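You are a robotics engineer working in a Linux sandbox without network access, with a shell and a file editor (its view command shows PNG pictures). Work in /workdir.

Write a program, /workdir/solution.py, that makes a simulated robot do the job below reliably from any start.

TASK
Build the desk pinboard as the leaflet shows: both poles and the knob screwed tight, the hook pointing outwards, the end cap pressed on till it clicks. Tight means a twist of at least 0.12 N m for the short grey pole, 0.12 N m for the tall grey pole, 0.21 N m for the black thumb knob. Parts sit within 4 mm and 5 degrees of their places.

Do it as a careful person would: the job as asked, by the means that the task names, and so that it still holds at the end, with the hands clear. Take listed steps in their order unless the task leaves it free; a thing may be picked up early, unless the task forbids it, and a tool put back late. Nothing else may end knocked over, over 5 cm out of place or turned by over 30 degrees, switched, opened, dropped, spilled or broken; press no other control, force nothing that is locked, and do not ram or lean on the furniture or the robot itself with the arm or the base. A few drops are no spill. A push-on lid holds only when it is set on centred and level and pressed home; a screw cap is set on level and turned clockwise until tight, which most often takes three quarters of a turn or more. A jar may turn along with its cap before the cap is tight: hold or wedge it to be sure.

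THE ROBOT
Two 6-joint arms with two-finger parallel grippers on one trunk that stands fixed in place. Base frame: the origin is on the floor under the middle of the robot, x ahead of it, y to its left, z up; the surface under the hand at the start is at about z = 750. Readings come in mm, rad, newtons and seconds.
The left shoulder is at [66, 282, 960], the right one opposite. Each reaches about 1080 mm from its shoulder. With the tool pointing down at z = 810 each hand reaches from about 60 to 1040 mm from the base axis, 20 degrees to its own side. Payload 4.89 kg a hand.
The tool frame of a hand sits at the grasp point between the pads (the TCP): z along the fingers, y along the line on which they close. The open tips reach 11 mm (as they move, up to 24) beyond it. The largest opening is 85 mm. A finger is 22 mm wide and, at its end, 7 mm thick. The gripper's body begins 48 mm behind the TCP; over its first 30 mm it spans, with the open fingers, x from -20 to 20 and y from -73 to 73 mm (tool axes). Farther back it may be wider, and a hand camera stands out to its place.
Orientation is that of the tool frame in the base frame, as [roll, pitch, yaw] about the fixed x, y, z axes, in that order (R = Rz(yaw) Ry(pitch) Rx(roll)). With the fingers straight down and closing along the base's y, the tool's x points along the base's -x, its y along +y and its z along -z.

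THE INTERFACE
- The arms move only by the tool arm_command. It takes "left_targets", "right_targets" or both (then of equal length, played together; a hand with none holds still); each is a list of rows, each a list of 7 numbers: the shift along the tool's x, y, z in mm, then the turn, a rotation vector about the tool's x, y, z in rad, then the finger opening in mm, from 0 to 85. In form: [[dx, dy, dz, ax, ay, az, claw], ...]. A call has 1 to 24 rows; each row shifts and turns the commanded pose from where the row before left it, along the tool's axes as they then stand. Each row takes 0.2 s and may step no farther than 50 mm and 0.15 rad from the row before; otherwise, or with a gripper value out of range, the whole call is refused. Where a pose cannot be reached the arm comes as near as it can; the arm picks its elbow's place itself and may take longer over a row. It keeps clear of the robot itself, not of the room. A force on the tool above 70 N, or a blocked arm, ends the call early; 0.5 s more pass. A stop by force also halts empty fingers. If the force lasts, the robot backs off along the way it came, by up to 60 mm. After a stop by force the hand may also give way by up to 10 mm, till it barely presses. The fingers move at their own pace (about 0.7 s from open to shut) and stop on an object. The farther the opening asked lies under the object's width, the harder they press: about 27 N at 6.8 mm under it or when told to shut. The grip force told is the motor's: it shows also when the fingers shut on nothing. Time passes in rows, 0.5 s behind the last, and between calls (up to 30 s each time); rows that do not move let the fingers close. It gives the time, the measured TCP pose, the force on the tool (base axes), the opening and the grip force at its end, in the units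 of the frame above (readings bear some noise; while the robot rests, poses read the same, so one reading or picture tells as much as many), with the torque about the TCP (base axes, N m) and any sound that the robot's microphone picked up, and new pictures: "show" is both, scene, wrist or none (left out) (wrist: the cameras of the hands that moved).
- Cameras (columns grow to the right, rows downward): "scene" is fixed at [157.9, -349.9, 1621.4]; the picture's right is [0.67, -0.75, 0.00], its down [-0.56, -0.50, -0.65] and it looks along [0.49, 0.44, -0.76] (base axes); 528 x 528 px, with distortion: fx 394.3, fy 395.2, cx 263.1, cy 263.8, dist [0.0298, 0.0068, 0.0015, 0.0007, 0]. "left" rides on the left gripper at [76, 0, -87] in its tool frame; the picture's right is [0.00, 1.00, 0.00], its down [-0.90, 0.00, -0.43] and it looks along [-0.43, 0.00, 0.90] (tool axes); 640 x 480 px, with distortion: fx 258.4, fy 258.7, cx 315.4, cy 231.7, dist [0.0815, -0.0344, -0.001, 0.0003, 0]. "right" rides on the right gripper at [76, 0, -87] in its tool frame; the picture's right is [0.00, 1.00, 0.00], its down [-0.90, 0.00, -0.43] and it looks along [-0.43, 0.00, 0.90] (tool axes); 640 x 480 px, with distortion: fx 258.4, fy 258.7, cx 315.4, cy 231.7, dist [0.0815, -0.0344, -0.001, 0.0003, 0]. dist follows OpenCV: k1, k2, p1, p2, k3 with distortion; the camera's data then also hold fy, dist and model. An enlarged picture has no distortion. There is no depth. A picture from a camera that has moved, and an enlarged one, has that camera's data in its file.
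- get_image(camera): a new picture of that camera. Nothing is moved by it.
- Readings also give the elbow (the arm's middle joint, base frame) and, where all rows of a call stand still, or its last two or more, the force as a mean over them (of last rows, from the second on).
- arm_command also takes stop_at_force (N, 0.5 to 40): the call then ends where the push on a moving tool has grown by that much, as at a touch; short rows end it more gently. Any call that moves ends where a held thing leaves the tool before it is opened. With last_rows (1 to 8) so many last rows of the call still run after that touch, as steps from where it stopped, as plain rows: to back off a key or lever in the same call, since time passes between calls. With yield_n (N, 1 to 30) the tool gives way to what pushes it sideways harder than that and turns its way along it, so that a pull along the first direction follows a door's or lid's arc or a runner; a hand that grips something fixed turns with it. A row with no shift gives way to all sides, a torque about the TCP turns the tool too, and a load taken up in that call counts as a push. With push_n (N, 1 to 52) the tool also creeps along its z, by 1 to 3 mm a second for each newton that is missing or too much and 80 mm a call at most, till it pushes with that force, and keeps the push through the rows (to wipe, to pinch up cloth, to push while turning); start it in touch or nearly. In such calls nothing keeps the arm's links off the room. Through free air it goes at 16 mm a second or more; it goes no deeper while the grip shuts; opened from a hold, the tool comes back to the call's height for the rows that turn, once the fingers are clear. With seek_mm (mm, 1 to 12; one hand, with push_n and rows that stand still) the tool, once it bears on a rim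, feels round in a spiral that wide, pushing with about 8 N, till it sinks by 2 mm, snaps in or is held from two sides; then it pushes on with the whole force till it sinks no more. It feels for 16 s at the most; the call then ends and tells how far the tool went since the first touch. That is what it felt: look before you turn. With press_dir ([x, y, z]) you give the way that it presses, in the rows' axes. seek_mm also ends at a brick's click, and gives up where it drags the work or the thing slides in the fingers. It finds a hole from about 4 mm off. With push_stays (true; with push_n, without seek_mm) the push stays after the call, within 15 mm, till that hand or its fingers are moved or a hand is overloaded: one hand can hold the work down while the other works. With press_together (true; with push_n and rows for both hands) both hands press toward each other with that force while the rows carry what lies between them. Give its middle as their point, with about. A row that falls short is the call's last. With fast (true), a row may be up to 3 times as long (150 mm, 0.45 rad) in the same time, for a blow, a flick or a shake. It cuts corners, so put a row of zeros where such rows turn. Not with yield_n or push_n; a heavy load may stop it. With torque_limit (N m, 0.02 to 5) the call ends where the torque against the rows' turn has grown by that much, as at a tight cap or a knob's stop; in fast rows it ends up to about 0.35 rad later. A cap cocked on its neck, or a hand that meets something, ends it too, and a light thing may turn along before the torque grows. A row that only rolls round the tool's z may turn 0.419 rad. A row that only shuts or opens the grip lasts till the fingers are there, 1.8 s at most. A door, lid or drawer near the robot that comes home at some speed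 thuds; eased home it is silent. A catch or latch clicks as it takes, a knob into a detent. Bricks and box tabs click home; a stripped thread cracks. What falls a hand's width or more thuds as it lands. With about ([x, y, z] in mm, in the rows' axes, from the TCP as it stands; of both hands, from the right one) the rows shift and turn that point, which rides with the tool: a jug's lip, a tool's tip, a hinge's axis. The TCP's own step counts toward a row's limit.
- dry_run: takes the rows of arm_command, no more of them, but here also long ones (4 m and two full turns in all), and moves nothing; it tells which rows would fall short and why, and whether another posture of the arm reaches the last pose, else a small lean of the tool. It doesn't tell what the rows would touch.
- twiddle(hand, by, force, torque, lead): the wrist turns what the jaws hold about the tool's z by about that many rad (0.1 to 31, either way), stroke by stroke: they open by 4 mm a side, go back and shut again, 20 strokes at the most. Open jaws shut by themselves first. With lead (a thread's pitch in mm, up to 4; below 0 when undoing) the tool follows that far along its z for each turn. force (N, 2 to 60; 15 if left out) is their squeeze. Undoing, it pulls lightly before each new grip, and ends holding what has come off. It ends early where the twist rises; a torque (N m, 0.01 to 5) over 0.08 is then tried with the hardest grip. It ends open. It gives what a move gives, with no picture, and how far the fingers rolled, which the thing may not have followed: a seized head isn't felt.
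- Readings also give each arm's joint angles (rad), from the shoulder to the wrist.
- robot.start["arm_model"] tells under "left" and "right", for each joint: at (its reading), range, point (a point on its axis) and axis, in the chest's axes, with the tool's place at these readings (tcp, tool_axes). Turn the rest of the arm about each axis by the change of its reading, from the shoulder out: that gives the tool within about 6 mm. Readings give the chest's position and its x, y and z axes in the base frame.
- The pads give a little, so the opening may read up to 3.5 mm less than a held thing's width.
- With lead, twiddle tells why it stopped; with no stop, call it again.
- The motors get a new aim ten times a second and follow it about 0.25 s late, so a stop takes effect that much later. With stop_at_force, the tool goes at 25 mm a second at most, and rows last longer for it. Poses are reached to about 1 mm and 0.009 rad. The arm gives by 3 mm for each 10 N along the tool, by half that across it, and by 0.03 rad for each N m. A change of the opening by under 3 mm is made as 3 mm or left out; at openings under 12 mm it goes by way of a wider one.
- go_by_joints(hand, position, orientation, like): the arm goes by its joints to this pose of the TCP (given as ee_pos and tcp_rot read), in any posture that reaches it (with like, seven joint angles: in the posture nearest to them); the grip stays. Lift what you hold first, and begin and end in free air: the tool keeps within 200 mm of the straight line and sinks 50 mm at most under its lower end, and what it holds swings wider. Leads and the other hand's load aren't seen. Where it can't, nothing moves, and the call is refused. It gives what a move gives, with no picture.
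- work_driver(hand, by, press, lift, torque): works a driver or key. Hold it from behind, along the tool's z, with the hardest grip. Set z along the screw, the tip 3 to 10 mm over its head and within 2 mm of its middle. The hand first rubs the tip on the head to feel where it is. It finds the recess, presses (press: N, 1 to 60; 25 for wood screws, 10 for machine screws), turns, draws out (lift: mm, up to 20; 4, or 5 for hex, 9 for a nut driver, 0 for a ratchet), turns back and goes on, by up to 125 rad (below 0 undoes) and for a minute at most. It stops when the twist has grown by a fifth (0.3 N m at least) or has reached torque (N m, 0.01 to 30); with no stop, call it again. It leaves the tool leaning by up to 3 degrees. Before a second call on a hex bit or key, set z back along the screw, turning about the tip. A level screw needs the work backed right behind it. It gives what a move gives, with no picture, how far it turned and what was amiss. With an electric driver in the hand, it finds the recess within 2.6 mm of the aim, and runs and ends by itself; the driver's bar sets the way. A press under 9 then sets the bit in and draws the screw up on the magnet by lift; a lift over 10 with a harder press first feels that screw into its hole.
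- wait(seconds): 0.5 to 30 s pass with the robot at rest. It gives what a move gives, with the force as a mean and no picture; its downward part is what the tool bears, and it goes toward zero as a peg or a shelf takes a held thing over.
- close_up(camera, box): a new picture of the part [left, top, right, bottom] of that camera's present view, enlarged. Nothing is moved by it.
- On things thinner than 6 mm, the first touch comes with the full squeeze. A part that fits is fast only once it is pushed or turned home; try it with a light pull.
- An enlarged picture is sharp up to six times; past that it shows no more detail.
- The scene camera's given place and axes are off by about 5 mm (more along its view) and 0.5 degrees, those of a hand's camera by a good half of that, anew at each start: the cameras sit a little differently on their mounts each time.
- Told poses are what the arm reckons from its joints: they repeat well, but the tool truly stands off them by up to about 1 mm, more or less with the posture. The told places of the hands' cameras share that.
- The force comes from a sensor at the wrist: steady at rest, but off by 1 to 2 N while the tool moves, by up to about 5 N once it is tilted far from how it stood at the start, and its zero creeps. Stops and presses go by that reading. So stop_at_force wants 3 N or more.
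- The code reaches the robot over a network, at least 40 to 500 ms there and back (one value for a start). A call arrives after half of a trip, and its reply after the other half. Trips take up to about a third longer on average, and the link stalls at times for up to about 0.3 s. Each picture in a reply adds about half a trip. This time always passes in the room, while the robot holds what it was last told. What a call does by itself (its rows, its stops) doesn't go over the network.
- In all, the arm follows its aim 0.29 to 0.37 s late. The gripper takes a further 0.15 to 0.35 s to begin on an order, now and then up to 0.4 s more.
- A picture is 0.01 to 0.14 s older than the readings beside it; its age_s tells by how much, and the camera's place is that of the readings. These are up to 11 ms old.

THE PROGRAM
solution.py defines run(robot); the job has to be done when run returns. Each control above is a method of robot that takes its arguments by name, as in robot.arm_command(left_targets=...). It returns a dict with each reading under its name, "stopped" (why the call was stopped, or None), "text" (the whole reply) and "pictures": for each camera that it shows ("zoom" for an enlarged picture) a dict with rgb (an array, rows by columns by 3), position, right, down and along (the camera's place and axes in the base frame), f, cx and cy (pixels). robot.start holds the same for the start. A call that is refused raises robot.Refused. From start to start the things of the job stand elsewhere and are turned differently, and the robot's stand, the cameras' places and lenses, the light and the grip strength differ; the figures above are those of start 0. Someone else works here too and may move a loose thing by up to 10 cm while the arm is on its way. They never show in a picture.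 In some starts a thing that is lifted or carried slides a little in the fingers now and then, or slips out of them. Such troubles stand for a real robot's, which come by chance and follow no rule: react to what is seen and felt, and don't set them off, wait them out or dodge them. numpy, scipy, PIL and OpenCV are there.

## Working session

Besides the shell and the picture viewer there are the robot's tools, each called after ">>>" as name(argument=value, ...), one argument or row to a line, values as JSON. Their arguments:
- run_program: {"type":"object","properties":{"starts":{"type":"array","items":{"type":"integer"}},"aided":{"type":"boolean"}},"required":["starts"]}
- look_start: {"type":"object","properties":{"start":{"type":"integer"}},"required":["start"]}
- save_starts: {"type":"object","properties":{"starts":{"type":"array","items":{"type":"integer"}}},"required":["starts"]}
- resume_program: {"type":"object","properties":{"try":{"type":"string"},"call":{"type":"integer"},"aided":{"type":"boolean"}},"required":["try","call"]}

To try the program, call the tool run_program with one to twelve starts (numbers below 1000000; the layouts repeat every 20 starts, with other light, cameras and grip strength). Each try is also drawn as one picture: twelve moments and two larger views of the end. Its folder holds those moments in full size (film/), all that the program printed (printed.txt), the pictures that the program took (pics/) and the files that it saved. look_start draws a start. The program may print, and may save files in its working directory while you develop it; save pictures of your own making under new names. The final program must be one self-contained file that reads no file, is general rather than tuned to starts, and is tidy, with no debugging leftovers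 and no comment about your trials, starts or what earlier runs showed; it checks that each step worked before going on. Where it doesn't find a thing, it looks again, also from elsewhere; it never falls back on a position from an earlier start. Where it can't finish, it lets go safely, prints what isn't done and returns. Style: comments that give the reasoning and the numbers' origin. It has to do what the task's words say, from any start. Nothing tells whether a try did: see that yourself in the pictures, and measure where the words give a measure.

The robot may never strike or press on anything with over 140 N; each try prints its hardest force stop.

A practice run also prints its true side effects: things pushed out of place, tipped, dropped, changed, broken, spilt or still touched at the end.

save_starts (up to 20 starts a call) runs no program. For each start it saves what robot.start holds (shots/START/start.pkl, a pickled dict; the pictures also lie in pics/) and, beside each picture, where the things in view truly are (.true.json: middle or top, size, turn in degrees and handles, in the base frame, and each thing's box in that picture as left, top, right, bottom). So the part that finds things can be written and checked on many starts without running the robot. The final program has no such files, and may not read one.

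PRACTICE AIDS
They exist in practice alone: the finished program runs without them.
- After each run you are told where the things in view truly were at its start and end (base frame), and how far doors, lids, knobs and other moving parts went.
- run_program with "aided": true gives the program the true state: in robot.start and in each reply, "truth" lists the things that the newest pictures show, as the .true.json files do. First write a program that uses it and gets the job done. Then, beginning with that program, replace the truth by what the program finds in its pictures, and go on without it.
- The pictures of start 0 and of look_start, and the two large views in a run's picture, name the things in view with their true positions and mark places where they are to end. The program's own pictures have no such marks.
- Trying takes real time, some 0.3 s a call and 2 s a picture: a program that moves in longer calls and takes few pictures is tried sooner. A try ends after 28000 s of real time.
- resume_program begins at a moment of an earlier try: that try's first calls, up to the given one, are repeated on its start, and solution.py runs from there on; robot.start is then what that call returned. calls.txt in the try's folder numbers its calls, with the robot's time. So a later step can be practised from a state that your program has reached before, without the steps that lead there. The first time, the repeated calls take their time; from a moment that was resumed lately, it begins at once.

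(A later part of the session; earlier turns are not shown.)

```bash
cd /workdir && cat src/30_fit.py src/40_arm.py
```

```text
# ======================================================================================
# Pictures, and fitting a thing's edges to them
# ======================================================================================

def camera_pose(picture):
    axes = np.array([picture["right"], picture["down"], picture["along"]]).T
    return frame(picture["position"], Rotation.from_matrix(axes).as_matrix())


class View:
    """An enlarged picture (these have no distortion) and the place of its camera."""

    def __init__(self, picture, hand, mount, screens):
        self.rgb, self.hand = np.asarray(picture["rgb"]), hand
        self.f, self.centre = picture["f"], np.array([picture["cx"], picture["cy"]])
        self.told = camera_pose(picture)
        self.pose = self.told @ mount
        self.screens = screens   # bodies that may be in the way, such as the fingers
        self._slopes = {}

    @property
    def eye(self):
        return self.pose[:3, 3]

    def behind(self, bodies):
        """The same view, with these bodies in the way as well."""
        view = copy(self)
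        view.screens = self.screens + bodies
        return view

    def moved(self, by):
        """The same view, taken to be from a slightly different place."""
        view = copy(self)
        view.pose = by @ self.pose
        return view

    def project(self, points):
        local = (points - self.eye) @ self.pose[:3, :3]
        return self.f * local[..., :2] / np.maximum(local[..., 2:], 1.0) + self.centre

    def shows(self, points, margin=4):
        pixels = self.project(points)
        size = np.array(self.rgb.shape[1::-1])
        inside = ((pixels > margin) & (pixels < size - 1 - margin)).all(-1)
        return inside & ~hidden(points, self.eye, self.screens)

    def scale(self, point):
        """Pixels to the mm at this point."""
        return self.f / max((point - self.eye) @ self.pose[:3, 2], 20.0)

    def edge_strength(self, pixels, normals, blur):
        """The colour step across edges with these normals, along one row of pixels each."""
        if blur not in self._slopes:
            smooth = cv2.GaussianBlur(self.rgb.astype(np.float32), (0, 0), blur)
            gain = 2.5 * math.hypot(blur, 1) / 8   # so that a clean step reads as its height
            images = [smooth] + [cv2.Sobel(smooth, -1, *axis, scale=gain) for axis in ((1, 0), (0, 1))]
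            self._slopes[blur] = [np.int16(np.rint(64 * image)) for image in images]   # half the memory
        level, dx, dy = (sample(image, pixels) / np.float32(64) for image in self._slopes[blur])
        nx, ny = normals[:, 0, None, None], normals[:, 1, None, None]
        across, along = (np.sqrt((slope ** 2).mean(-1))
                         for slope in (dx * nx + dy * ny, dy * nx - dx * ny))
        # As a share of the brightness there, an edge is as strong in the shade as in the light.
        return np.maximum(across - along, 0) / (level.mean((1, 2))[:, None] + 20)


def sample(image, pixels):
    pixels = pixels.astype(np.float32)
    return cv2.remap(image, pixels[..., 0], pixels[..., 1], cv2.INTER_LINEAR,
                     borderMode=cv2.BORDER_REPLICATE)


class Edges:
    """The points on a thing's edges that one view should show, for a guess of its pose."""

    def __init__(self, view, solids, pose, spacing=5):
        self.view = view
        self.scale = view.scale(apply(pose, (solids[0].low + solids[0].high) / 2))
        eye = apply(inverse(pose), view.eye)
        pieces = [piece for solid in solids if solid.edges
                  for piece in solid.outline(eye, max(spacing / self.scale, 0.7))]
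        local, ways = (np.vstack(column) for column in zip(*pieces))
        seen = ~hidden(local, eye, [(np.eye(4), solids)]) & view.shows(apply(pose, local))
        self.local = local[seen]
        self.pixels = view.project(apply(pose, self.local))
        ways = view.project(apply(pose, self.local + 0.1 * ways[seen])) - self.pixels
        self.normals = unit(ways[:, ::-1] * [1, -1] + 1e-12)

    def __len__(self):
        return len(self.local)

    def slopes(self, pose_of, values):
        """How far each point moves across its edge, in pixels, for each of the values."""
        columns = []
        for step in 1e-4 * np.eye(len(values)):
            moved = self.view.project(apply(pose_of(values + step), self.local))
            columns.append(((moved - self.pixels) * self.normals).sum(-1) / 1e-4)
        return np.array(columns).T

    def profile(self, reach, blur):
        """Edge strength along each point's normal, and the offsets that it was read at."""
        offsets = np.arange(-math.ceil(reach) - 1, math.ceil(reach) + 1.1, 0.5)
        pixels = self.pixels[:, None] + offsets[:, None] * self.normals[:, None]
        return self.view.edge_strength(pixels, self.normals, blur), offsets

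    def match(self, reach):
        """The offset to the likeliest edge within reach pixels, and a weight for it."""
        strength, offsets = self.profile(reach, 1.2)
        before, here, after = strength[:, :-2], strength[:, 1:-1], strength[:, 2:]
        peaks = np.where((here >= before) & (here > after), clear_edge(here), 0)
        best = (peaks * np.exp(-(offsets[1:-1] / reach) ** 2)).argmax(1)
        a, b, c, weight = (m[np.arange(len(self)), best] for m in (before, here, after, peaks))
        return offsets[best + 1] + 0.25 * (c - a) / np.maximum(2 * b - a - c, 1e-6), weight


def clear_edge(strength):
    """0 for grain (steps of 1 or 2 %), toward 1 for a clear edge (from about 10 %)."""
    return strength ** 2 / (strength ** 2 + 0.05 ** 2)


class Fit(namedtuple("Fit", "pose support count")):
    @property
    def evidence(self):
        """Edges that are found speak for the pose, missing ones against it; 0.4 is found by chance."""
        return (self.support - 0.4) * self.count


def fit(solids, guess, views, spread, about=None):
    """Move a thing from the guess till its edges lie on those in the views.

    spread: how far off the guess may be, in three shifts and three turns along the axes
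    of the frame `about` (the room's axes at the thing's origin if left out). The result's
    support is the share of the `count` edge points in view that found an edge.
    """
    about = frame(guess[:3, 3]) if about is None else about
    spread = np.array(spread, float)
    free = np.eye(6)[spread > 0] * spread
    rest = inverse(about) @ guess

    def pose_of(values):
        return about @ twist(values @ free) @ rest

    def edges_at(values, spacing=5):
        found = (Edges(view, solids, pose_of(values), spacing) for view in views)
        return [edges for edges in found if len(edges) > 3]

    values = np.zeros(len(free))
    for share in (1, 0.25):   # the search is linear, so it is made again round its first result
        values = values + share * coarse_search(
            edges_at(values, 8), lambda step: pose_of(values + share * step), len(free))
    for reach_mm, reach_px in ((1.5, 4), (1.0, 3), (0.6, 2.5), (0.4, 2), (0.4, 2)):
        normal, pull = np.eye(len(free)), -values
        for edges in edges_at(values):
            reach = max(reach_mm * edges.scale, reach_px)
            offset, weight = edges.match(reach)
            slopes = edges.slopes(pose_of, values)
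            # Neighbouring points share their errors, so each counts as good to 3 pixels.
            weight = weight / (1 + (2 * offset / reach) ** 2) / 3 ** 2
            normal += slopes.T @ (slopes * weight[:, None])
            pull += slopes.T @ (offset * weight)
        values = values + np.linalg.solve(normal, pull)
    hits = []
    for edges in edges_at(values):
        tolerance = max(0.5 * edges.scale, 1.5)
        offset, weight = edges.match(tolerance)
        hits.extend(weight * (np.abs(offset) < tolerance))
    return Fit(pose_of(values), float(np.mean(hits)) if hits else 0.0, len(hits))


def coarse_search(all_edges, pose_of, size):
    """Try many poses within the spread, so that no edge locks on to its neighbour."""
    values = np.zeros(size)
    tables = []
    for edges in all_edges:
        slopes = edges.slopes(pose_of, values)
        reach = min(np.abs(slopes).sum(1).max(), 150)
        blur = float(np.clip(round(0.5 * edges.scale), 1.2, 3))
        strength, offsets = edges.profile(reach, blur)
        tables.append((slopes, clear_edge(strength), offsets))
    if not tables:
        return values
    random = np.random.default_rng(0)
    trials = np.vstack([values, random.uniform(-1, 1, (3000, size)), random.normal(0, 0.25, (1000, size))])
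    for scatter in (0.2, 0.1, 0.05, 0.025, 0):
        score = 0
        for slopes, clear, offsets in tables:
            index = np.rint((trials @ slopes.T - offsets[0]) * 2).astype(int)
            score = score + clear[np.arange(len(clear)), np.clip(index, 0, len(offsets) - 1)].sum(1)
        best = trials[np.argsort(-score * (1 - 0.03 * (trials ** 2).mean(1)))[:50]]
        trials = np.vstack([best, (best + random.normal(0, scatter, (25, 50, size))).reshape(-1, size)])
    return best[0]


def mouth_seen(part, pose, views):
    """Over 0 if the views show a hole where this pose has the part's mouth, under 0 if they show none.

    A hole is darker than its rim by 0.4 to 0.8 (as a logarithm), a closed end by about 0.1.
    """
    height, radius = part.mouth
    circle = np.c_[np.cos(ALL_ROUND), np.sin(ALL_ROUND), 0 * ALL_ROUND]
    votes = []
    for view in views:
        hole, rim = (apply(pose, circle * r + height * UP) for r in (radius - 1.8, radius + 1.5))
        facing = unit(view.eye - rim.mean(0)) @ pose[:3, 2] * (1 if height else -1)
        shown = view.shows(rim)
        if facing > 0.2 and shown.mean() > 0.6:
            level = np.log(view.rgb.mean(2, dtype=np.float32) + 8)
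            inside, outside = sample(level, view.project(np.array([hole, rim])[:, shown]))
            votes.append(facing * (np.median(outside - inside) - 0.3))
    return sum(votes)


def calibrate(solids, pose, views, mount):
    """Find how a hand's camera truly sits, from views of one thing at several wrist turns.

    Turning the wrist swings the camera round the tool's true axis, which shows where that
    axis lies in the camera's frame; the thing's known size gives the distance. Returns the
    mount's correction, the thing's pose and the remaining error in pixels.
    """
    # The mount is off by about 3 mm and 0.3 degrees; the arm's reckoning tilts the desk a bit.
    spread = np.array([3, 3, 3, 0.006, 0.006, 0.006, 10, 10, 0.01, 0.002, 0.002, 0.05])
    matches = []
    for view in views:
        own = fit(solids, pose, [view], (8, 8, 3, 0.004, 0.004, 0.03))
        edges = Edges(view, solids, own.pose)
        offset, weight = edges.match(2.5)
        matches.append((view, edges, edges.pixels + offset[:, None] * edges.normals, weight))

    def poses_of(values):
        step = values * spread
        return twist(step[:6]), frame(pose[:3, 3]) @ twist(step[6:]) @ frame(axes=pose[:3, :3])

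    def errors(values):
        correction, thing = poses_of(values)
        result = []
        for view, edges, found, _ in matches:
            view.pose = view.told @ mount @ correction
            result.append(((view.project(apply(thing, edges.local)) - found) * edges.normals).sum(1))
        return np.concatenate(result)

    values, weight = np.zeros(12), np.concatenate([match[3] for match in matches])
    for tolerance in (20, 5, 1, 1, 1):
        error = errors(values)
        slopes = np.array([errors(values + step) - error for step in 1e-4 * np.eye(12)]).T / 1e-4
        weighted = slopes.T * weight / (1 + (error / tolerance) ** 2) / 3 ** 2
        values -= np.linalg.solve(weighted @ slopes + np.eye(12), weighted @ error + values)
    error = np.abs(errors(values))
    correction, thing = poses_of(values)
    return mount @ correction, thing, float(np.median(error[weight > 0.5]))


# ======================================================================================
# An arm, its gripper and its camera
# ======================================================================================

# Lengths from robot.start["arm_model"]: the upper arm, the forearm, the link between the
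# last two wrist joints, the TCP's distance from them, and how far the tool runs inward of
# the plane in which the arm bends.
UPPER_ARM, FOREARM, WRIST_LINK, TOOL, OFFSET = 425.0, 392.0, 100.0, 242.0, 134.0
REACH = UPPER_ARM + FOREARM - 10   # never quite stretched
TRUNK = 200.0                      # the wrist stays this far ahead of the robot's middle
ROLL_LIMIT = 2.98                  # the last joint ends at 3.05


class Setback(Exception):
    """A step did not work; it may be tried again."""


class Arm:
    def __init__(self, robot, hand):
        self.robot, self.hand = robot, hand
        self.side = 1 if hand == "left" else -1
        self.root = np.add(robot.start["chest position"], robot.start["arm_model"][hand]["point"][0])
        self.snapped = False   # whether a snap has been heard
        self.read(robot.start)
        self.aim, self.opening = self.pose, 85.0
        # Where it waits: high, short of the desk, with its camera on the desk's middle.
        self.home = frame((400, 370 * self.side, 1200), turn(z=-0.85 * self.side) @ turn(y=-0.45) @ DOWN)
        self.lens = robot.start["pictures"][hand]
        self.picture_size = np.array(self.lens["rgb"].shape[1::-1])
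        self.camera = inverse(self.pose) @ camera_pose(self.lens)   # in the tool's frame, as told
        self.mount = np.eye(4)                                      # its correction
        self.touching = False
        self.refused = []                                           # poses that it would not go to
        self.part, self.in_hand, self.held = None, None, None       # what it holds, how, how wide

    # ---- geometry ----

    def wrist(self, place, axis):
        """For a tool at this place along this axis: the wrist's middle, the way in which
        the arm reaches out, the way to its left, and the way of the wrist's link."""
        middle = place - TOOL * axis
        x, y = (middle - self.root)[:2]
        bearing = math.atan2(y, x) + self.side * math.asin(min(OFFSET / math.hypot(x, y), 1))
        ahead = np.array([math.cos(bearing), math.sin(bearing), 0])
        left = np.cross(UP, ahead)
        return middle, ahead, left, unit(np.cross(axis, left))

    def roll(self, pose):
        """The last joint's angle."""
        link = self.wrist(pose[:3, 3], pose[:3, 2])[3]
        return math.atan2(link @ pose[:3, 1], -link @ pose[:3, 0])

    def rolled(self, place, axis, roll):
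        """The tool's pose at this place, along this axis, with the last joint at this angle."""
        link = self.wrist(place, axis)[3]
        return frame(place, np.array([-link, np.cross(link, axis), axis]).T @ turn(z=roll))

    def balls(self, pose):
        """Centres and radii of balls that fill the arm's links, and by how many mm the pose is in reach."""
        middle, ahead, left, link = self.wrist(pose[:3, 3], pose[:3, 2])
        inward, bend = -self.side * left, middle - WRIST_LINK * link
        out, up = (bend - self.root) @ ahead, (bend - self.root) @ UP
        span = math.hypot(out, up)
        margin = min(span - 250, REACH - span, bend[0] - TRUNK, middle[0] - TRUNK,
                     100 * (ROLL_LIMIT - abs(self.roll(pose))))
        rise = math.atan2(up, out) + math.acos(min((UPPER_ARM ** 2 + span ** 2 - FOREARM ** 2)
                                                   / (2 * UPPER_ARM * span), 1))
        elbow = self.root + UPPER_ARM * (math.cos(rise) * ahead + math.sin(rise) * UP)
        # The radii are the housings' as pictures show them, and 8 mm to spare.
        links = [(self.root + 138 * inward, elbow + 138 * inward, 66),
                 (elbow + 138 * inward, elbow + 7 * inward, 66),
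                 (elbow + 7 * inward, bend - 127 * inward, 50),
                 (bend - 150 * inward, bend, 48),
                 (bend - 20 * link, middle, 48),
                 (middle - 20 * pose[:3, 2], middle + 60 * pose[:3, 2], 48)]
        pieces = [np.linspace([*a, r], [*b, r], int(np.linalg.norm(b - a) / 25) + 2) for a, b, r in links]
        return np.vstack(pieces)[:, :3], np.vstack(pieces)[:, 3], margin

    def reaches(self, pose):
        return self.balls(pose)[2] > 0

    def bodies(self, pose, spare=0.0):
        """The arm with its tool at this pose, as the other arm has to mind it."""
        centres, radii, _ = self.balls(pose)
        return [(pose, gripper(self.width) + [CAMERA_HOUSING]), (np.eye(4), [Balls(centres, radii + spare)])]

    def facing(self, point, bearing, dip, distance):
        """The tool's pose from which the camera sees the point 8 degrees off the fingers' way,
        in the middle of the field that they leave free."""
        eye = point - distance * (turn(z=bearing) @ turn(y=dip))[:, 0]
        axes = turn(z=bearing) @ turn(y=dip + 0.14 - math.pi / 2) @ DOWN
        return frame(eye - axes @ self.camera[:3, 3], axes)

    # ---- moving ----

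    def read(self, reply):
        angles = reply[self.hand + "_tcp_rot"]
        self.pose = frame(reply[self.hand + "_ee_pos"], Rotation.from_euler("xyz", angles).as_matrix())
        self.width = reply[self.hand + "_gripper_width"]
        self.force = np.array(reply[self.hand + "_ft_force"])
        self.reply = reply
        self.snapped |= "heard: snap" in reply["text"]

    def rows(self, poses):
        """The command that leads the aim through the poses.

        The robot takes shifts to 0.1 mm; what a row loses by that, the next one makes up for.
        """
        rows = []
        for pose in poses:
            step = inverse(self.aim) @ pose
            step = np.r_[step[:3, 3].round(1), rotvec(step[:3, :3]).round(4)]
            self.aim = self.aim @ twist(step)
            rows.append([*map(float, [*step, self.opening])])
        return {self.hand + "_targets": rows}

    def follow(self, poses, **options):
        """Play one row for each pose; returns why the arm stopped early, or None."""
        for first in range(0, len(poses), 24):
            self.read(self.robot.arm_command(**self.rows(poses[first:first + 24]), **options))
            stopped = self.reply["stopped"]
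            miss = self.pose[:3, 3] - self.aim[:3, 3]
            if stopped and "on the row's line" in stopped:   # a touch, always on an upright way
                self.aim = raised(self.aim, miss[2])
            elif stopped or "push_n" in options:
                self.aim = self.pose
            elif np.linalg.norm(miss) > 8:
                self.aim, stopped = self.pose, "it fell short"
            elif not options and not self.touching:
                self.resync(miss)
            if stopped:
                return stopped
        return None

    def resync(self, miss):
        """Keep self.aim on the robot's own aim, from which the rows count.

        The arm stands up to 0.45 mm (each way) and 0.005 rad off its aim; more is drift.
        """
        self.aim = shifted(self.aim, miss * (1 if np.linalg.norm(miss) > 1 else 0.2))
        if np.linalg.norm(rotvec(self.aim[:3, :3].T @ self.pose[:3, :3])) > 0.011:
            self.aim = frame(self.aim[:3, 3], self.pose[:3, :3])

    def move(self, pose, step=30, **options):
        return self.follow(between(self.aim, pose, step) + [pose], **options)

    def lift(self, by, step=15):
        return self.move(raised(self.aim, by), step)

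    def feel_down(self, by, step=2.5, force=6):
        """Go down till something is touched; short rows keep the touch gentle."""
        return self.move(raised(self.aim, -by), step, stop_at_force=force)

    def height(self, goal):
        """How far the held part is aimed over this goal."""
        return (self.aim @ self.in_hand - goal)[2, 3]

    def weigh(self):
        """The mean force and torque on the tool while it rests."""
        self.read(self.robot.wait(seconds=0.5))
        return np.array([self.force, self.reply[self.hand + "_ft_torque"]])

    def grip(self, opening):
        self.opening = min(opening, 85.0)
        self.follow([self.aim] * 3)

    def load(self):
        """Points on what it holds, in the tool's frame."""
        return apply(self.in_hand, skin(self.part.solids, 12)) if self.part else None

    def check_hold(self):
        if self.part and abs(self.width - self.held) > 2:
            raise Setback(f"the {self.part.name} has slipped out of its grip")

    # ---- looking ----

    def pixels(self, pose, points):
        """Where the camera has the points in its picture, with the tool at this pose."""
        local = apply(inverse(pose @ self.camera), points)
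        slopes = local[:, :2] / np.maximum(local[:, 2:], 20)
        # The lens's first term of distortion is all that matters for framing.
        slopes *= 1 + self.lens["dist"][0] * np.minimum((slopes ** 2).sum(1, keepdims=True), 1)
        return self.lens["f"] * slopes + [self.lens["cx"], self.lens["cy"]]

    def frames(self, pose, points):
        pixels = self.pixels(pose, points)
        return ((pixels > 0) & (pixels < self.picture_size)).all()

    def look(self, points, margin=12):
        """An enlarged picture that frames the points, as far as the camera sees them."""
        size = self.picture_size
        pixels = np.clip(self.pixels(self.pose, points), 0, size)
        low, high = pixels.min(0) - margin, pixels.max(0) + margin
        box = size * np.clip(((high - low) / size).max(), 1 / 6, 1)   # sharp up to six times
        corner = np.clip((low + high - box) / 2, 0, size - box)
        reply = self.robot.close_up(camera=self.hand, box=[*map(round, [*corner, *(corner + box)])])
        return View(reply["pictures"]["zoom"], self.hand, self.mount, [(self.pose, gripper(self.width))])


def between(start, end, step):
    """Poses on the straight way, at most step mm and 0.14 rad (a row's limit is 0.15) apart."""
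    shift, swing = end[:3, 3] - start[:3, 3], rotvec(start[:3, :3].T @ end[:3, :3])
    count = math.ceil(max(np.linalg.norm(shift) / step, np.linalg.norm(swing) / 0.14, 1e-3))
    return [frame(start[:3, 3] + share * shift, start[:3, :3] @ turn(*(share * swing)))
            for share in np.arange(1, count + 1) / count]
```

```bash
cd /workdir && cat src/45_scan.py src/50_plan.py
```

```text
# ======================================================================================
# Finding things by their colours, in several views at once
# ======================================================================================

# How each colour differs from the desk beside it, and by how much that varies: in the
# logarithms of green, of red over green and of blue over green. Light and colour cast
# cancel out in these differences.
COLOURS = {
    "desk": ((0, 0, 0), (0.45, 0.016, 0.022)),
    "slate": ((-0.23, -0.09, 0.17), (0.14, 0.025, 0.03)),
    "black": ((-0.85, -0.075, 0.135), (0.22, 0.03, 0.045)),
    "grey": ((-0.17, -0.055, 0.04), (0.2, 0.03, 0.03)),
    "cream": ((0.33, -0.055, 0.1), (0.2, 0.025, 0.025)),
    "wood": ((0.1, 0.08, -0.15), (0.3, 0.03, 0.045)),
    "pink": ((-0.08, 0.23, 0.08), (0.25, 0.04, 0.03)),
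    "teal": ((-0.3, -0.7, 0.13), (0.45, 0.25, 0.06)),
    "purple": ((-0.7, 0.03, 0.5), (0.45, 0.05, 0.15)),
    "blue": ((-0.2, -0.37, 0.63), (0.35, 0.08, 0.1)),
    "yellow": ((0.45, -0.06, -0.78), (0.3, 0.07, 0.15)),
}
VOXEL = 4.0   # mm; a quarter of the thinnest thing that is looked for


class Tints:
    """The colours of one view. `patch` is a box round a piece of the desk top, and `hue`
    is about how the desk looks to this camera, if that is known."""

    def __init__(self, view, patch, hue):
        self.view = view
        red, green, blue = cv2.split(np.log(cv2.GaussianBlur(view.rgb.astype(np.float32), (0, 0), 1) + 8))
        tints = np.dstack([green, red - green, blue - green])
        rows, columns = np.mgrid[1.5:green.shape[0]:4, 1.5:green.shape[1]:4]
        slopes = (np.c_[columns.ravel(), rows.ravel()] - view.centre) / view.f
        rays = np.c_[slopes, np.ones(len(slopes))] @ view.pose[:3, :3].T
        self.ground = view.eye + rays * (view.eye[2] - TABLE) / np.maximum(-rays[:, 2:], 0.1)
        self.open = ~self.covered(view.screens)
        on_desk = self.mask(patch.distance(self.ground) < 1) & self.open
        hues = tints[on_desk][::7, 1:]
        if hue is None:   # it is the commonest on the patch, and warmer than most things on it
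            hue = np.array([np.percentile(hues[:, 0], 65), np.percentile(hues[:, 1], 35)])
        for _ in range(6):
            hue = np.average(hues, 0, np.exp(-((hues - hue) ** 2).sum(1) / 0.03 ** 2) + 1e-9)
        self.hue = hue
        tints[..., 1:] -= hue
        bare = (on_desk & (np.linalg.norm(tints[..., 1:], axis=2) < 0.04)).astype(np.float32)
        tints -= (cv2.GaussianBlur(tints * bare[..., None], (0, 0), 25) + 0.01 * tints[bare > 0].mean(0)) / (
            cv2.GaussianBlur(bare, (0, 0), 25)[..., None] + 0.01)
        self.tints = tints
        self.like_desk = self.likeness("desk")

    def mask(self, flags):
        """From the coarse grid of rays to the picture's pixels."""
        height, width = self.view.rgb.shape[:2]
        return cv2.resize(flags.reshape(-1, width // 4).astype(np.float32), (width, height)) > 0

    def covered(self, bodies):
        return self.mask(hidden(self.ground, self.view.eye, bodies))

    def likeness(self, colour):
        middle, tolerance = np.float32(COLOURS[colour])
        return np.exp(-0.5 * (((self.tints - middle) / tolerance) ** 2).sum(2))

    def match(self, colour):
        """For each pixel 0 to 1: whether it has this colour rather than the desk's or any other."""
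        like = self.likeness(colour)
        return like / (like + 0.03 + (colour != "desk") * self.like_desk)


def inner_points(thing):
    """For each of a thing's colours, points a little under its surface."""
    points = np.random.default_rng(0).uniform(thing.hull.low, thing.hull.high, (40000, 3))
    solids = [solid for solid in thing.solids if solid.colour]
    distances = np.array([solid.distance(points) for solid in solids])
    colours = np.array([solid.colour for solid in solids])[distances.argmin(0)]
    under_skin = np.abs(distances.min(0) + 2.5) < 1.5
    return {colour: points[(colours == colour) & under_skin][:200] for colour in set(colours)}


def ring_points(thing, rest):
    """Points on the desk 4 to 10 mm round a thing that rests in this way, in its own frame."""
    if thing.solids is LEAFLET:   # which hides the desk behind it; its ends count as much as its front
        return np.array([point for k in range(50) for point in (
            (k * 89 % 420 - 210, -7, 0), ((-217, 217)[k % 2], k * 17 % 50, 0))])
    corners = apply(rest, thing.hull.skin(1000))
    grid = np.mgrid[tuple(slice(a - 12, b + 12, 2) for a, b in zip(corners.min(0)[:2], corners.max(0)))]
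    points = np.c_[grid.reshape(2, -1).T, np.full(grid[0].size, -1)]
    bare = ~hidden(points, 1e6 * UP, [(rest, thing.solids)])
    away = 2 * cv2.distanceTransform(np.uint8(bare).reshape(grid[0].shape), cv2.DIST_L2, 5).ravel()
    return apply(inverse(rest), np.random.default_rng(0).permutation(points[(away > 4) & (away < 10)])[:200])


def shell_points(thing):
    """Points 6 to 12 mm outside a thing's hull, in its own frame."""
    points = np.random.default_rng(0).uniform(thing.hull.low - 12, thing.hull.high + 12, (2000, 3))
    return points[np.abs(thing.hull.distance(points) - 9) < 3][:200]


class Scan:
    """The space over the desk, seen from several places.

    A point inside a thing has that thing's colour in every view; a point beside it has not.
    """

    def __init__(self, views, top, hues, patch=None):
        self.tints = [Tints(view, patch or top, hues.get(view.hand)) for view in views]
        self.low = np.array([*(top.low[:2] - 20), TABLE - VOXEL / 2])
        self.size = np.array([*np.ceil((top.high - top.low + 40)[:2] / VOXEL), 62], int)
        self.bare = self.on_desk("desk")

    def votes(self, tints, colour, heights):
        """For the cells at these heights: whether one view shows the colour there, and whether it counts."""
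        view = tints.view
        image = np.dstack([tints.match(colour) * tints.open, tints.open])
        lens = np.array([[view.f, 0, view.centre[0]], [0, view.f, view.centre[1]], [0, 0, 1]])
        planes = (np.c_[VOXEL * np.eye(3)[:, 1::-1], [*self.low[:2], z] - view.eye] for z in heights)
        layers = [cv2.warpPerspective(image, lens @ view.pose[:3, :3].T @ plane, tuple(self.size[1::-1]),
                                      flags=cv2.WARP_INVERSE_MAP | cv2.INTER_LINEAR) for plane in planes]
        return np.transpose(layers, (3, 1, 2, 0))

    def on_desk(self, colour):
        """Where any view shows this colour on the desk's top."""
        return np.max([self.votes(tints, colour, [TABLE])[0, ..., 0] for tints in self.tints], 0)

    def volume(self, colour, doubt):
        """The share of the views that show this colour, for each cell; the lowest cells lie under the
        desk's top. The doubt counts as so many views against it."""
        heights = self.low[2] + VOXEL * np.arange(self.size[2])
        shown, counted = sum(self.votes(tints, colour, heights) for tints in self.tints)
        return shown / (counted + doubt) * (heights > TABLE)

    def cells(self, places):
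        cells = np.clip(np.rint((places - self.low) / VOXEL).astype(int), 0, self.size - 1)
        return tuple(np.moveaxis(cells, -1, 0))

    def desk_top(self):
        """The box round the largest piece of desk colour."""
        bare = cv2.morphologyEx(np.uint8(self.bare > 0.5), cv2.MORPH_OPEN, np.ones((7, 7)))
        pieces = cv2.connectedComponentsWithStats(bare)[2][1:]
        if not len(pieces) or pieces[:, 4].max() * VOXEL ** 2 < 300 ** 2:
            raise Setback("the desk is not in view")
        column, row, width, depth, _ = pieces[pieces[:, 4].argmax()]
        corner = self.low[:2] + VOXEL * np.array([row, column])
        return Box(*zip(corner, corner + VOXEL * np.array([depth - 1, width - 1])), (TABLE, TABLE))

    def explain(self, thing):
        """Take the pixels that show a thing out of the search for the next ones."""
        for tints in self.tints:
            cover = cv2.dilate(np.uint8(tints.covered([thing.body])), np.ones((3, 3))) > 0
            if thing.solids is not LEAFLET:   # which has pictures of all the parts on it
                cover &= sum(map(tints.match, {solid.colour for solid in thing.solids} - {None})) > 0.2
            tints.open = tints.open & ~cover

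    def judge(self, groups, ground):
        """A function that tells for poses, up to 1, whether a thing's colours are seen there
        (groups of its points, each with a volume), and the ground at the points of a ring round it."""
        def score(poses, ring, use=None):
            if len(poses) > 2000:   # by halves, to spare memory
                return np.concatenate([score(half, ring, use) for half in np.array_split(poses, 2)])

            def mean(points, table):
                places = points[:use] @ poses[:, :3, :3].transpose(0, 2, 1) + poses[:, None, :3, 3]
                return table[self.cells(places)[:table.ndim]].mean(1)
            return np.mean([mean(*group) ** 0.5 for group in groups], 0) ** 2 * (0.3 + 0.7 * mean(ring, ground))
        return score

    def colours(self, thing, doubt=0.3):
        return [(points, self.volume(colour, doubt)) for colour, points in inner_points(thing).items()]

    def desk_judge(self, thing):
        """A judge for a thing with bare desk round it. Brown card may lie at a leaflet's foot."""
        card = self.on_desk("wood") if thing.solids is LEAFLET else 0
        return self.judge(self.colours(thing), np.maximum(self.bare, card))

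    def candidates(self, thing, judge, rest):
        """The best few poses for a thing that rests on the desk in this way."""
        places = self.low + VOXEL * np.mgrid[5:self.size[0] - 5:2, 5:self.size[1] - 5:2, :1].reshape(3, -1).T
        places[:, 2] = TABLE + apply(rest, thing.middle)[2]
        turns = [turn(z=yaw) @ rest[:3, :3] for yaw in (thing.yaws if thing.yaw_shows(rest) else [0])]
        return best_poses(thing, partial(judge, ring=ring_points(thing, rest)), places, turns, (5, 5, 0, 0, 0, 0.06))

    def leads(self, part):
        """The best few poses for a part that may lie anyhow, and on top of other things."""
        groups = self.colours(part, 1.5)   # in mid air, one or two views agree by chance
        coloured = np.max([volume for _, volume in groups], 0)
        score = partial(self.judge(groups, 1 - coloured), ring=shell_points(part))
        thick = uniform_filter(coloured, 3)[6:-6, 6:-6, ::2]   # not in the dark gap behind the desk
        cells = np.array(np.unravel_index(np.argsort(-thick, None)[:6000], thick.shape)).T * [1, 1, 2] + [6, 6, 0]
        turns = [turn(z=yaw) @ tip for tip in part.tips for yaw in (ALL_ROUND if part.yaw_shows(tip) else [0])]
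        poses = best_poses(part, score, self.low + VOXEL * cells, turns, (3, 3, 3, 0.05, 0.05, 0.05))
        return [pose for pose in poses if score(pose[None])[0] > 0.15]


def best_poses(thing, score, places, turns, scatter):
    """Up to five poses, 30 mm apart, that score best with the thing's middle at one of the places."""
    shortlist = []
    for axes in turns:
        poses = np.tile(thing.centred(np.zeros(3), axes), (len(places), 1, 1))
        poses[:, :3, 3] += places
        shortlist.append(poses[np.argsort(-score(poses, use=10))[:200]])
    poses = np.vstack(shortlist)
    poses, found = poses[np.argsort(-score(poses))], []
    while len(poses) and len(found) < 5:
        found.append(polish(score, poses[0], thing.middle, scatter))
        poses = poses[np.linalg.norm((poses - poses[0])[:, :2] @ [*thing.middle, 1], axis=1) > 30]
    return found


def polish(score, pose, middle, scatter):
    """Climb to the best pose nearby, by ever smaller random steps."""
    random = np.random.default_rng(0)
    for share in (1, 1, 0.6, 0.6, 0.3, 0.3, 0.15):
        about = frame(apply(pose, middle))
        trials = np.array([pose] + [about @ twist(step) @ inverse(about) @ pose
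                                    for step in random.normal(0, share, (60, 6)) * scatter])
        pose = trials[score(trials).argmax()]
    return pose

# ======================================================================================
# Planning: grips, routes and viewpoints that keep the whole arm clear of the room
# ======================================================================================

@lru_cache(None)
def hand_balls(opening):
    """Points on the hand, and the room that each wants: 0.5 mm at the tips, more further up."""
    solids = gripper(opening) + [CAMERA_HOUSING]
    points = np.vstack([solid.skin(7 if solid.high[2] > -10 else 13) for solid in solids])
    return points, 0.5 + 0.04 * (tip_reach(opening) - points[:, 2])


def clearance(arm, pose, opening, bodies, within, load=None):
    """The gaps between the bodies and the arm, with a load's points in the tool's frame.

    A pose out of reach counts as one more gap, below 0.
    """
    centres, sizes, margin = arm.balls(pose)
    points, radii = hand_balls(round(opening))
    if load is not None:
        points, radii = np.vstack([points, load]), np.r_[radii, np.zeros(len(load))]
    return np.r_[gaps(np.vstack([apply(pose, points), centres]), np.r_[radii, sizes], bodies, within),
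                 within if margin > 0 else margin]


def crowding(arm, poses, opening, bodies, load=None):
    """0 where all the poses leave 12 mm of room, up to 1 for each tight spot, inf at a touch."""
    worst = 0.0
    for pose in poses:
        room = clearance(arm, pose, opening, bodies, 12.0, load)
        if room.min() < 0:
            return math.inf
        worst = max(worst, ((1 - room / 12) ** 2).sum())
    return worst


def cheapest(options, extra_cost):
    """Of (cost, option) pairs, the one with the least cost once the dear extra is added."""
    best = (math.inf, None)
    for cost, option in sorted(options, key=lambda pair: pair[0]):
        if cost >= best[0]:
            break
        cost += extra_cost(option)
        if cost < best[0]:
            best = (cost, option)
    return best


def strain(arm, pose):
    """A cost for awkward poses: far from upright, rolled far, far away, or like one that failed."""
    slant = math.acos(np.clip(-pose[2, 2], -1, 1))
    if slant > 1.0 or not arm.reaches(pose):
        return math.inf
    failures = sum(np.linalg.norm((pose - other)[:3] * [100, 100, 100, 0.5]) < 70 for other in arm.refused)
    return (0.6 * slant + 0.1 * abs(arm.roll(pose)) + np.linalg.norm(pose[:3, 3] - arm.root) / 2000
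            + 2 * failures)


def handiest(arm, poses, grip, lift, opening, bodies):
    """Of these poses of a part, the one that best suits a hand that comes down on it, and its cost."""
    heights = np.linspace(0, lift, int(lift / 40) + 2)
    return cheapest([(strain(arm, pose @ grip), pose) for pose in poses], lambda pose: crowding(
        arm, [raised(pose @ grip, height) for height in heights], opening, bodies))


def pulled_in(arm, pose):
    """The pose, drawn toward the shoulder till the arm reaches it."""
    for _ in range(30):
        if arm.reaches(pose):
            break
        pose = shifted(pose, 10 * unit((arm.root - pose[:3, 3]) * [1, 1, 0]))
    return pose


def way_through(arm, stops, step):
    """Poses from stop to stop; the last joint turns evenly, so it never runs into its end."""
    poses = [stops[0]]
    for start, end in zip(stops, stops[1:]):
        rolls = arm.roll(start), arm.roll(end)
        count = int(abs(rolls[1] - rolls[0]) / 0.8) + 1
        for share in np.arange(1, count + 1) / count:
            mix = start + share * (end - start)
            poses += between(poses[-1], arm.rolled(mix[:3, 3], unit(mix[:3, 2]),
                                                   np.interp(share, (0, 1), rolls)), step)
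    return poses[1:]


def route(arm, start, goal, opening, bodies, load):
    """Stops on a way to the goal: straight if there is 25 mm of room, else up and over."""
    def room_at(pose):
        return clearance(arm, pose, opening, bodies, 25.0, load).min()

    def shortfall(poses):
        """How much room is missing; near its ends a way cannot have more than they have."""
        worst = 0.0
        for pose in poses:
            wanted = min([25.0] + [room + 0.15 * np.linalg.norm((pose - end)[:3, 3]) - 2
                                   for end, room in ends])
            room = room_at(pose)
            if room < min(wanted, 2):
                return math.inf
            worst = max(worst, wanted - room)
        return 30 * worst

    ends = [(pose, room_at(pose)) for pose in (start, goal)]
    options = [[start, goal]]
    for rise, pull in product(range(0, 321, 40), (0, 120)):
        level = max(start[2, 3], goal[2, 3]) + rise
        first, last = (pulled_in(arm, raised(pose, level - pose[2, 3])) for pose in (start, goal))
        half_way = way_through(arm, [first, last], 40)
        middle = half_way[len(half_way) // 2]
        toward_home = unit(np.array([350, 150 * arm.side, level]) - middle[:3, 3])
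        options.append([start, first, shifted(middle, pull * toward_home), last, goal])
    lengths = [np.linalg.norm(np.diff(np.array(stops)[:, :3, 3], axis=0), axis=1).sum()
               for stops in options]
    _, stops = cheapest(zip(lengths, options), lambda stops: shortfall(way_through(arm, stops, 20)))
    return stops


def clear_way(arm, start, goal, opening, bodies, load=None):
    """The stops on a clear way, by way of the arm's home if need be; None if there is none."""
    plan = partial(route, arm, opening=opening, bodies=bodies, load=load)
    stops = plan(start, goal)
    if stops is None and start is not arm.home and goal is not arm.home:
        there, back = plan(start, arm.home), plan(arm.home, goal)
        stops = there and back and there + back[1:]
    return stops
```

```bash
cd /workdir && cat src/55_desk.py src/58_survey.py
```

```text
# ======================================================================================
# The desk as the robot knows it, and moving about over it
# ======================================================================================

HOVER = 55.0   # lifts a pole out of its block, and brings the finger tips over any part
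SEEN = 0.5     # a thing's edges find a support of 0.6 to 1 at its place, under 0.45 elsewhere


def placed(parts):
    """The parts' solids in the pinboard's frame."""
    return [moved(solid, part.place[:3, 3]) for part in parts for solid in part.solids]


class Desk:
    def __init__(self, robot):
        self.robot = robot
        self.arms = [Arm(robot, "left"), Arm(robot, "right")]
        self.base, self.parts = Thing("base", BASE), kit()
        self.block, self.rest = Thing("pole block", POLE_BLOCK, 2), Thing("panel rest", PANEL_REST, 2)
        self.things = [self.base, *self.parts, self.block, self.rest, *bystanders()]
        self.top, self.walls = None, []
        self.hues = {}    # the desk's, for each hand's camera
        self.built = []   # the parts that are on the pinboard

    def bodies(self, *without):
        for arm in self.arms:
            if arm.part:
                arm.part.pose = arm.pose @ arm.in_hand
        return [thing.body for thing in self.things if thing.pose is not None and thing not in without]

    def obstacles(self, arm, *without):
        other = self.other(arm)
        return self.bodies(arm.part, *without) + self.walls + other.bodies(other.aim, 10)

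    def other(self, arm):
        return self.arms[arm is self.arms[0]]

    def to_do(self):
        return [part for part in self.parts if part not in self.built]

    def goal(self, part):
        return self.base.pose @ part.place

    def on_board(self, part):
        """Whether the part is on its stud or pole, however far down."""
        off = inverse(self.goal(part)) @ part.pose
        return np.linalg.norm(off[:2, 3]) < 4 and off[2, 2] > 0.98 and -4 < off[2, 3] < part.over

    def move_board(self, pose):
        for part in self.built:
            part.pose = pose @ inverse(self.base.pose) @ part.pose
        self.base.pose = pose

    # ---- moving ----

    def way(self, arm, start, goal):
        return clear_way(arm, start, goal, arm.opening, self.obstacles(arm), arm.load())

    def go(self, arm, goal):
        if np.linalg.norm((goal - arm.aim)[:3] * [50, 50, 50, 1]) < 3:
            return
        stops = self.way(arm, arm.aim, goal)
        stopped = "no way is clear" if stops is None else arm.follow(
            way_through(arm, stops, 25 if arm.part else 40) + [goal])
        arm.check_hold()
        if stopped:
            arm.refused.append(goal)
            raise Setback(f"the {arm.hand} arm did not get there: {stopped}")

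    def park(self, arm):
        self.go(arm, arm.home)
        if not arm.part and arm.opening < 85:
            arm.grip(85)   # open fingers leave the camera most room

    def park_both(self):
        """One arm may stand in the other's way home, and then goes first."""
        for arm in sorted(self.arms, key=lambda arm: self.way(arm, arm.aim, arm.home) is None):
            self.park(arm)

    def travel(self, arm, goal, opening=None):
        """Go there with the other arm out of the way, and with the fingers no wider than need be."""
        self.park(self.other(arm))
        if opening is not None and opening < arm.opening:
            arm.grip(opening)
        self.go(arm, goal)
        if opening is not None and opening > arm.opening:
            arm.grip(opening)

    def withdraw(self, arm):
        """Take a hand straight up, till it and what it holds are out from among the things."""
        for _ in range(20):
            room = clearance(arm, arm.aim, arm.opening, self.obstacles(arm), 20.0, arm.load())
            if room[:-1].min() >= 20 or not arm.reaches(raised(arm.aim, 15)):
                break
            if arm.move(raised(arm.aim, 15), 5, stop_at_force=20):
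                break
        arm.touching = False

    # ---- measuring ----

    def view(self, arm, points):
        return arm.look(points).behind(self.other(arm).bodies(self.other(arm).pose))

    def fit(self, solids, guess, views, subjects, *spreads, about=None):
        """Fit the subjects' solids to views in which all other things may hide something.

        Of several spreads, a later and wider one has to do clearly better to be believed.
        """
        views = [view.behind(self.bodies(*subjects)) for view in views]
        fits = [fit(solids, guess, views, spread, about) for spread in spreads]
        return max(enumerate(fits), key=lambda pair: pair[1].support - 0.05 * pair[0])[1]

    def board(self):
        """The pinboard as far as it is built, as one thing. The hook is left out, since it droops."""
        board = Thing("board", BASE + placed(part for part in self.built if part.solids is not HOOK))
        board.pose = self.base.pose
        return board

    def fit_board(self, part, views, rims):
        """Where the views show the board, exactly so at the rims that the part goes over.

        All that is built makes sure that no edge is taken for another. But the parts have up
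        to 1 mm of play, so the last word goes to those that the rims belong to.
        """
        about = frame(rims.mean(0))
        everything = [self.base] + [other for other in self.built if other.solids is not HOOK]
        rough = self.fit(self.board().solids, self.base.pose, views, everything,
                         (5, 5, 3, 0.004, 0.004, 0.02), about=about)
        if rough.support < 0.45:
            raise Setback("the base is not where it was")
        poles = [other for other in self.built if other.solids in POLES]
        carriers, solids = (([self.parts[0]], placed(self.parts[:1])) if part.solids is CUP
                            else ([self.base] + poles, BASE + placed(poles)))
        back = self.base.pose @ inverse(rough.pose)
        exact = self.fit(solids, self.base.pose, [view.moved(back) for view in views], carriers,
                         (1.2, 1.2, 0.6, 0.001, 0.001, 0.005), about=about)
        # Seen end-on, edges hardly tell the board's distance, which the arm knows to 2.5 mm.
        pose, middle = inverse(back) @ exact.pose, rims.mean(0)
        ray = unit(middle - views[0].eye)
        farther = (apply(pose @ inverse(self.base.pose), middle) - middle) @ ray
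        return shifted(pose, ray * (np.clip(farther, -2.5, 2.5) - farther))

    def measure(self, arm, thing, guess, *spreads):
        view = self.view(arm, apply(guess, thing.hull.skin(40)))
        return self.fit(thing.solids, guess, [view], [thing], *spreads)

    def measure_loose(self, arm, part):
        """Look whether a loose part is still where it was, and exactly where."""
        lean = 0.03 if part.solids in POLES + (PANEL,) else 0
        spread = (6, 6, 1, lean, lean, 0.04 * part.yaw_shows(part.pose))
        view = self.view(arm, apply(part.pose, part.hull.skin(40)))
        # The ledge's long edges would also fit if it had been moved lengthwise.
        guesses = [part.pose @ frame((x, 0, 0)) for x in (range(-108, 109, 12) if part.solids is LEDGE else [0])]
        found = max((self.fit(part.solids, guess, [view], [part], spread, about=frame(apply(guess, part.middle)))
                     for guess in guesses), key=lambda found: found.evidence)
        if found.support < SEEN:
            part.astray = True
            raise Setback(f"the {part.name} is no longer where it was")
        part.pose = found.pose

    def sunk(self, part, pose):
        """Whether other things fill a good share of the room that the part would take at this pose."""
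        points = apply(pose, np.vstack(list(inner_points(part).values())))
        inside = [solid.distance(apply(inverse(at), points)) < 0
                  for at, solids in self.bodies(part, self.block, self.rest) + self.walls for solid in solids]
        return np.any(inside, 0).mean() > 0.15

    def make_out(self, part, views):
        """How a part lies that is within about 12 mm of its pose, from close views."""
        x, y, z = part.size
        spread = np.array([12, 12, 12, *np.minimum(16 / np.array([max(y, z), max(x, z), max(x, y)]), 0.27)])
        spread[5] *= not part.round

        def fitted(pose, share):
            return self.fit(part.solids, pose, views, [part], share * spread, about=pose @ frame(part.middle))

        poses = part.lookalikes(part.pose)
        for share in (1, 0.4, 0.2):   # the best guesses get further rounds
            fits = sorted((fitted(pose, share) for pose in poses), key=lambda found: -found.evidence)
            poses = [found.pose for found in fits[:4]]
        if part.mouth is None:
            return fits[0]
        views = [view.behind(self.bodies(part) + self.walls) for view in views]
        ends = [fits[0], fitted(part.upended(poses[0]), 0.25)]   # where neither shows its mouth, the edges decide
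        return max(ends, key=lambda found: max(mouth_seen(part, found.pose, views), -0.1))


# ======================================================================================
# Looking over the whole desk: at the start, and whenever something is not as expected
# ======================================================================================

class Survey:
    """Finds things in a set of views, the large ones first, and updates their poses.

    Colours propose a few places for a thing; its edges decide among them and give its pose.
    What is not found keeps its pose, since it may only be hidden.
    """

    def __init__(self, desk, views, things):
        self.desk, self.views, self.scan = desk, views, Scan(views, desk.top, desk.hues)
        self.found = []
        held = [arm.part for arm in desk.arms]
        loose = [thing for thing in things if thing not in [desk.rest, *desk.built, *held] and not thing.astray]
        for thing in sorted(loose, key=Thing.bulk, reverse=True):
            if thing is desk.base:
                self.find_board()
            elif self.find(thing, [thing]) and thing.solids is PANEL:
                desk.rest.pose = thing.pose @ inverse(IN_HOLDER)

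    def find_board(self):
        desk = self.desk
        board = desk.board()
        if self.find(board, [desk.base, *desk.built]):
            desk.move_board(board.pose)

    def find(self, thing, subjects):
        found = None if thing.pose is None else self.refine(thing, thing.pose, subjects)
        pose = found.pose if found and found.support > SEEN + 0.1 else self.search(thing, subjects)
        if pose is not None:
            thing.pose = pose
            self.scan.explain(thing)
            self.found += subjects
        return pose is not None

    def search(self, thing, subjects):
        """The best pose for a thing that is not plainly where it was; None if there is none."""
        judge, block = self.scan.desk_judge(thing), self.desk.block
        guesses = [] if thing.pose is None else [thing.pose]
        if thing.solids in POLES and block.pose is not None:
            guesses += [block.pose @ frame((x, 0, 0)) @ IN_HOLDER for x in (-32, 32)]
        proposed = [pose for rest in thing.rests for pose in self.scan.candidates(thing, judge, rest)]
        if len(thing.spins) == 1 and thing.solids is not LEAFLET:
            proposed += [thing.reversed(pose) for pose in proposed]

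        def colour(pose):
            return judge(pose[None], ring_points(thing, raised(pose, -TABLE)))[0]

        best = (0, None)
        for guess in guesses + sorted(filter(lambda pose: colour(pose) > 0.08, proposed), key=colour, reverse=True):
            if colour(guess) + 1 < best[0]:
                continue
            found = self.refine(thing, guess, subjects)
            if found.support > SEEN and found.support + colour(found.pose) > best[0]:
                best = (found.support + colour(found.pose), found.pose)
        return best[1]

    def leads(self, part):
        """Where to look closely for a part that is not plainly to be seen, the likeliest place first."""
        desk = self.desk
        leads = [part.pose] if part.pose is not None and desk.on_board(part) else []
        leads += [self.search(part, [part]), *self.scan.leads(part), desk.goal(part)]
        for lead in filter(lambda pose: pose is not None, leads):
            # The colours don't show the gap under a part that lies on something.
            clear = (raised(lead, rise) for rise in range(0, 25, 3) if not desk.sunk(part, raised(lead, rise)))
            yield from islice(clear, 1)

    def refine(self, thing, guess, subjects):
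        along = 70 if thing.solids is LEAFLET else 10   # a leaflet's colours hardly tell where it ends
        about = frame(apply(guess, thing.middle), turn(z=math.atan2(guess[1, 2], guess[0, 2])))
        return self.desk.fit(thing.solids, guess, self.views, subjects,
                             (10, along, 0, 0, 0, 0 if thing.round else 0.06), about=about)


# Ways to fly over the desk: how far short of its back edge, how far shifted to the right, how turned.
FLIGHTS = ((290, 0, 0), (400, 110, 0.6), (220, -110, -0.6))


class Surveyor:
    """Takes the hands' cameras over the desk."""

    def __init__(self, desk):
        self.desk = desk
        self.calibrated = False
        self.scan = None   # the latest

    def find_desk(self):
        """Find the desk's top and the walls, from high up and near the robot."""
        desk, room = self.desk, Box((300, 1200), (-950, 950), (TABLE, TABLE))
        for arm in desk.arms:
            arm.lift(1220 - arm.aim[2, 3], 45)
            arm.move(frame((540, 240 * arm.side, 1220), DOWN), 45)
        views = [desk.view(arm, room.skin(300)) for arm in desk.arms]
        # The task says that the desk lies under the hands at the start.
        scan = Scan(views, room, {}, Box((600, 850), (-600, 550), (TABLE, TABLE)))
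        desk.top, desk.hues = scan.desk_top(), {tints.view.hand: tints.hue for tints in scan.tints}
        desk.top.low[1] -= 100   # to the right it runs on, out of sight
        # The desk stands in a corner: walls rise about 20 mm behind its back and its left edge.
        back, left, far = *(desk.top.high[:2] + 15), 3000
        desk.walls = [(np.eye(4), [Box(*spans)]) for spans in (
            ((0, far), (-far, far), (TABLE - 150, TABLE)),
            ((back, far), (-far, far), (0, far)), ((0, far), (left, far), (0, far)))]

    def fly_over(self, arms, flight):
        """Views from these hands, 450 mm over the desk."""
        desk, views = self.desk, []
        back, left = desk.top.high[:2]
        near, aside, yaw = flight
        desk.park_both()
        for arm in arms:
            first, second = (230, 480) if arm.side > 0 else (730, 980)
            stations = [(near, first), (near - 200, first), (near - 200, second), (near, second)]
            stations += [(near, 1230)] * (arm.side < 0)
            for x, y in [(back - dx, left - dy - aside) for dx, dy in stations]:
                pose = pulled_in(arm, frame((x, y, 1200), turn(z=yaw) @ DOWN))
                if clearance(arm, pose, 85, desk.obstacles(arm), 25.0).min() >= 25:
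                    desk.go(arm, pose)
                    strip = Box((desk.top.low[0], back), (y - 300, y + 300), (TABLE, TABLE))
                    views.append(desk.view(arm, strip.skin(300)))
            desk.park(arm)
        return views

    def survey(self, wanted):
        """Bring all poses up to date; look again from elsewhere till the wanted things are found."""
        views = []
        for flight in FLIGHTS:
            views = views[-9:] + self.fly_over([arm for arm in self.desk.arms if not arm.part], flight)
            survey = Survey(self.desk, views, self.desk.things)
            missing = [thing for thing in wanted if thing not in survey.found]
            if self.desk.base not in missing:
                doubtful = [part for part in missing if part.astray or flight is FLIGHTS[-1]]
                traced = [part for part in doubtful if self.examine(part, survey.leads(part))]
                wanted = missing = [part for part in missing if part not in traced]
            self.scan = survey.scan
            self.scan.tints.clear()   # they are large, and only the map of the bare desk is needed again
            if not missing:
                return
        raise Setback("not found: " + ", ".join(thing.name for thing in missing))

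    def examine(self, part, leads):
        """Look closely at one lead after the other, till the part is made out; returns whether it is."""
        desk, best = self.desk, Fit(None, SEEN, 0)
        part.astray = True
        for part.pose in leads:
            found = self.look_closely(part)
            if found and found.support > SEEN and found.evidence > best.evidence and not desk.sunk(part, found.pose):
                best = found
            if best.support > SEEN + 0.15:
                break
        part.pose = best.pose
        if part.pose is None:
            return False
        if part.solids in (SPACER, PANEL):
            part.pose = max([part.pose, part.upended(part.pose)], key=lambda pose: pose[2, 2])
        for rest in part.rests:
            if part.pose[2, 2] > 0.99 and abs(part.pose[2, 3] - TABLE - rest[2, 3]) < 3:
                part.pose, part.astray = frame((*part.pose[:2, 3], TABLE), turn(z=heading(part.pose))) @ rest, False
        return True

    def look_closely(self, part):
        """What a free hand's camera makes of a part at about its pose; None if neither gets there."""
        desk, middle = self.desk, apply(part.pose, part.middle)
        for arm in sorted(desk.arms, key=lambda arm: -arm.side * middle[1]):
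            if not arm.part:
                with suppress(Setback):
                    desk.park(desk.other(arm))
                    return desk.make_out(part, Witness(desk, arm, part, middle[None]).portraits())
        return None

    def calibrate(self):
        """Calibrate both cameras on the ledge, which is large, bright and sharp-edged."""
        desk, ledge = self.desk, self.desk.parts[0]
        # Till then the cameras disagree by some mm, so each looks for the ledge on its own.
        if not any(Survey(desk, self.fly_over([arm], flight), [ledge]).found
                   for flight, arm in product(FLIGHTS, desk.arms)):
            raise Setback("the ledge is not found")
        for arm in desk.arms:
            views = []
            for yaw, aside in ((0, 0), (-1.48, 0), (1.48, 0), (0, 100 * arm.side)):
                x, y, _ = apply(ledge.pose, ledge.middle)
                desk.travel(arm, frame((x, y + aside, 1060), turn(z=yaw) @ DOWN))
                views.append(arm.look(apply(ledge.pose, ledge.hull.skin(300)), 20))
            mount, pose, error = calibrate(LEDGE, ledge.pose, views, arm.mount)
            if not error < 1:
                raise Setback(f"the {arm.hand} camera's views of the ledge do not agree")
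            arm.mount, ledge.pose = mount, pose
        self.calibrated = True

    def free_spots(self, part, turns):
        """For eight places: the part's poses there, of those with these turns, that leave 15 mm of
        bare desk round it. Roomy places come first, near the part and not near a wall."""
        scan = self.scan
        places = np.c_[scan.low[:2] + VOXEL * np.indices(scan.bare.shape).reshape(2, -1).T, np.full(scan.bare.size, TABLE)]
        bare = (scan.bare > 0.5) & ~hidden(places, 1e6 * UP, self.desk.bodies(part)).reshape(scan.bare.shape)
        room = VOXEL * cv2.distanceTransform(np.uint8(bare), cv2.DIST_L2, 5)
        worth = (np.minimum(room.ravel(), 80) - 0.1 * np.linalg.norm(places - part.pose[:3, 3], axis=1)
                 + 0.2 * np.minimum(self.desk.top.high[:2] - places[:, :2], (150, 250)).sum(1))
        places, points = places[np.argsort(-worth)], skin(part.solids, 12)
        for _ in range(8):
            poses = [part.centred(places[0], axes) for axes in turns]
            yield [raised(pose, TABLE - part.lowest(pose)) for pose in poses
                   if room[scan.cells(apply(pose, points))[:2]].min() > 15]
            places = places[np.linalg.norm(places - places[0], axis=1) > 60]
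```

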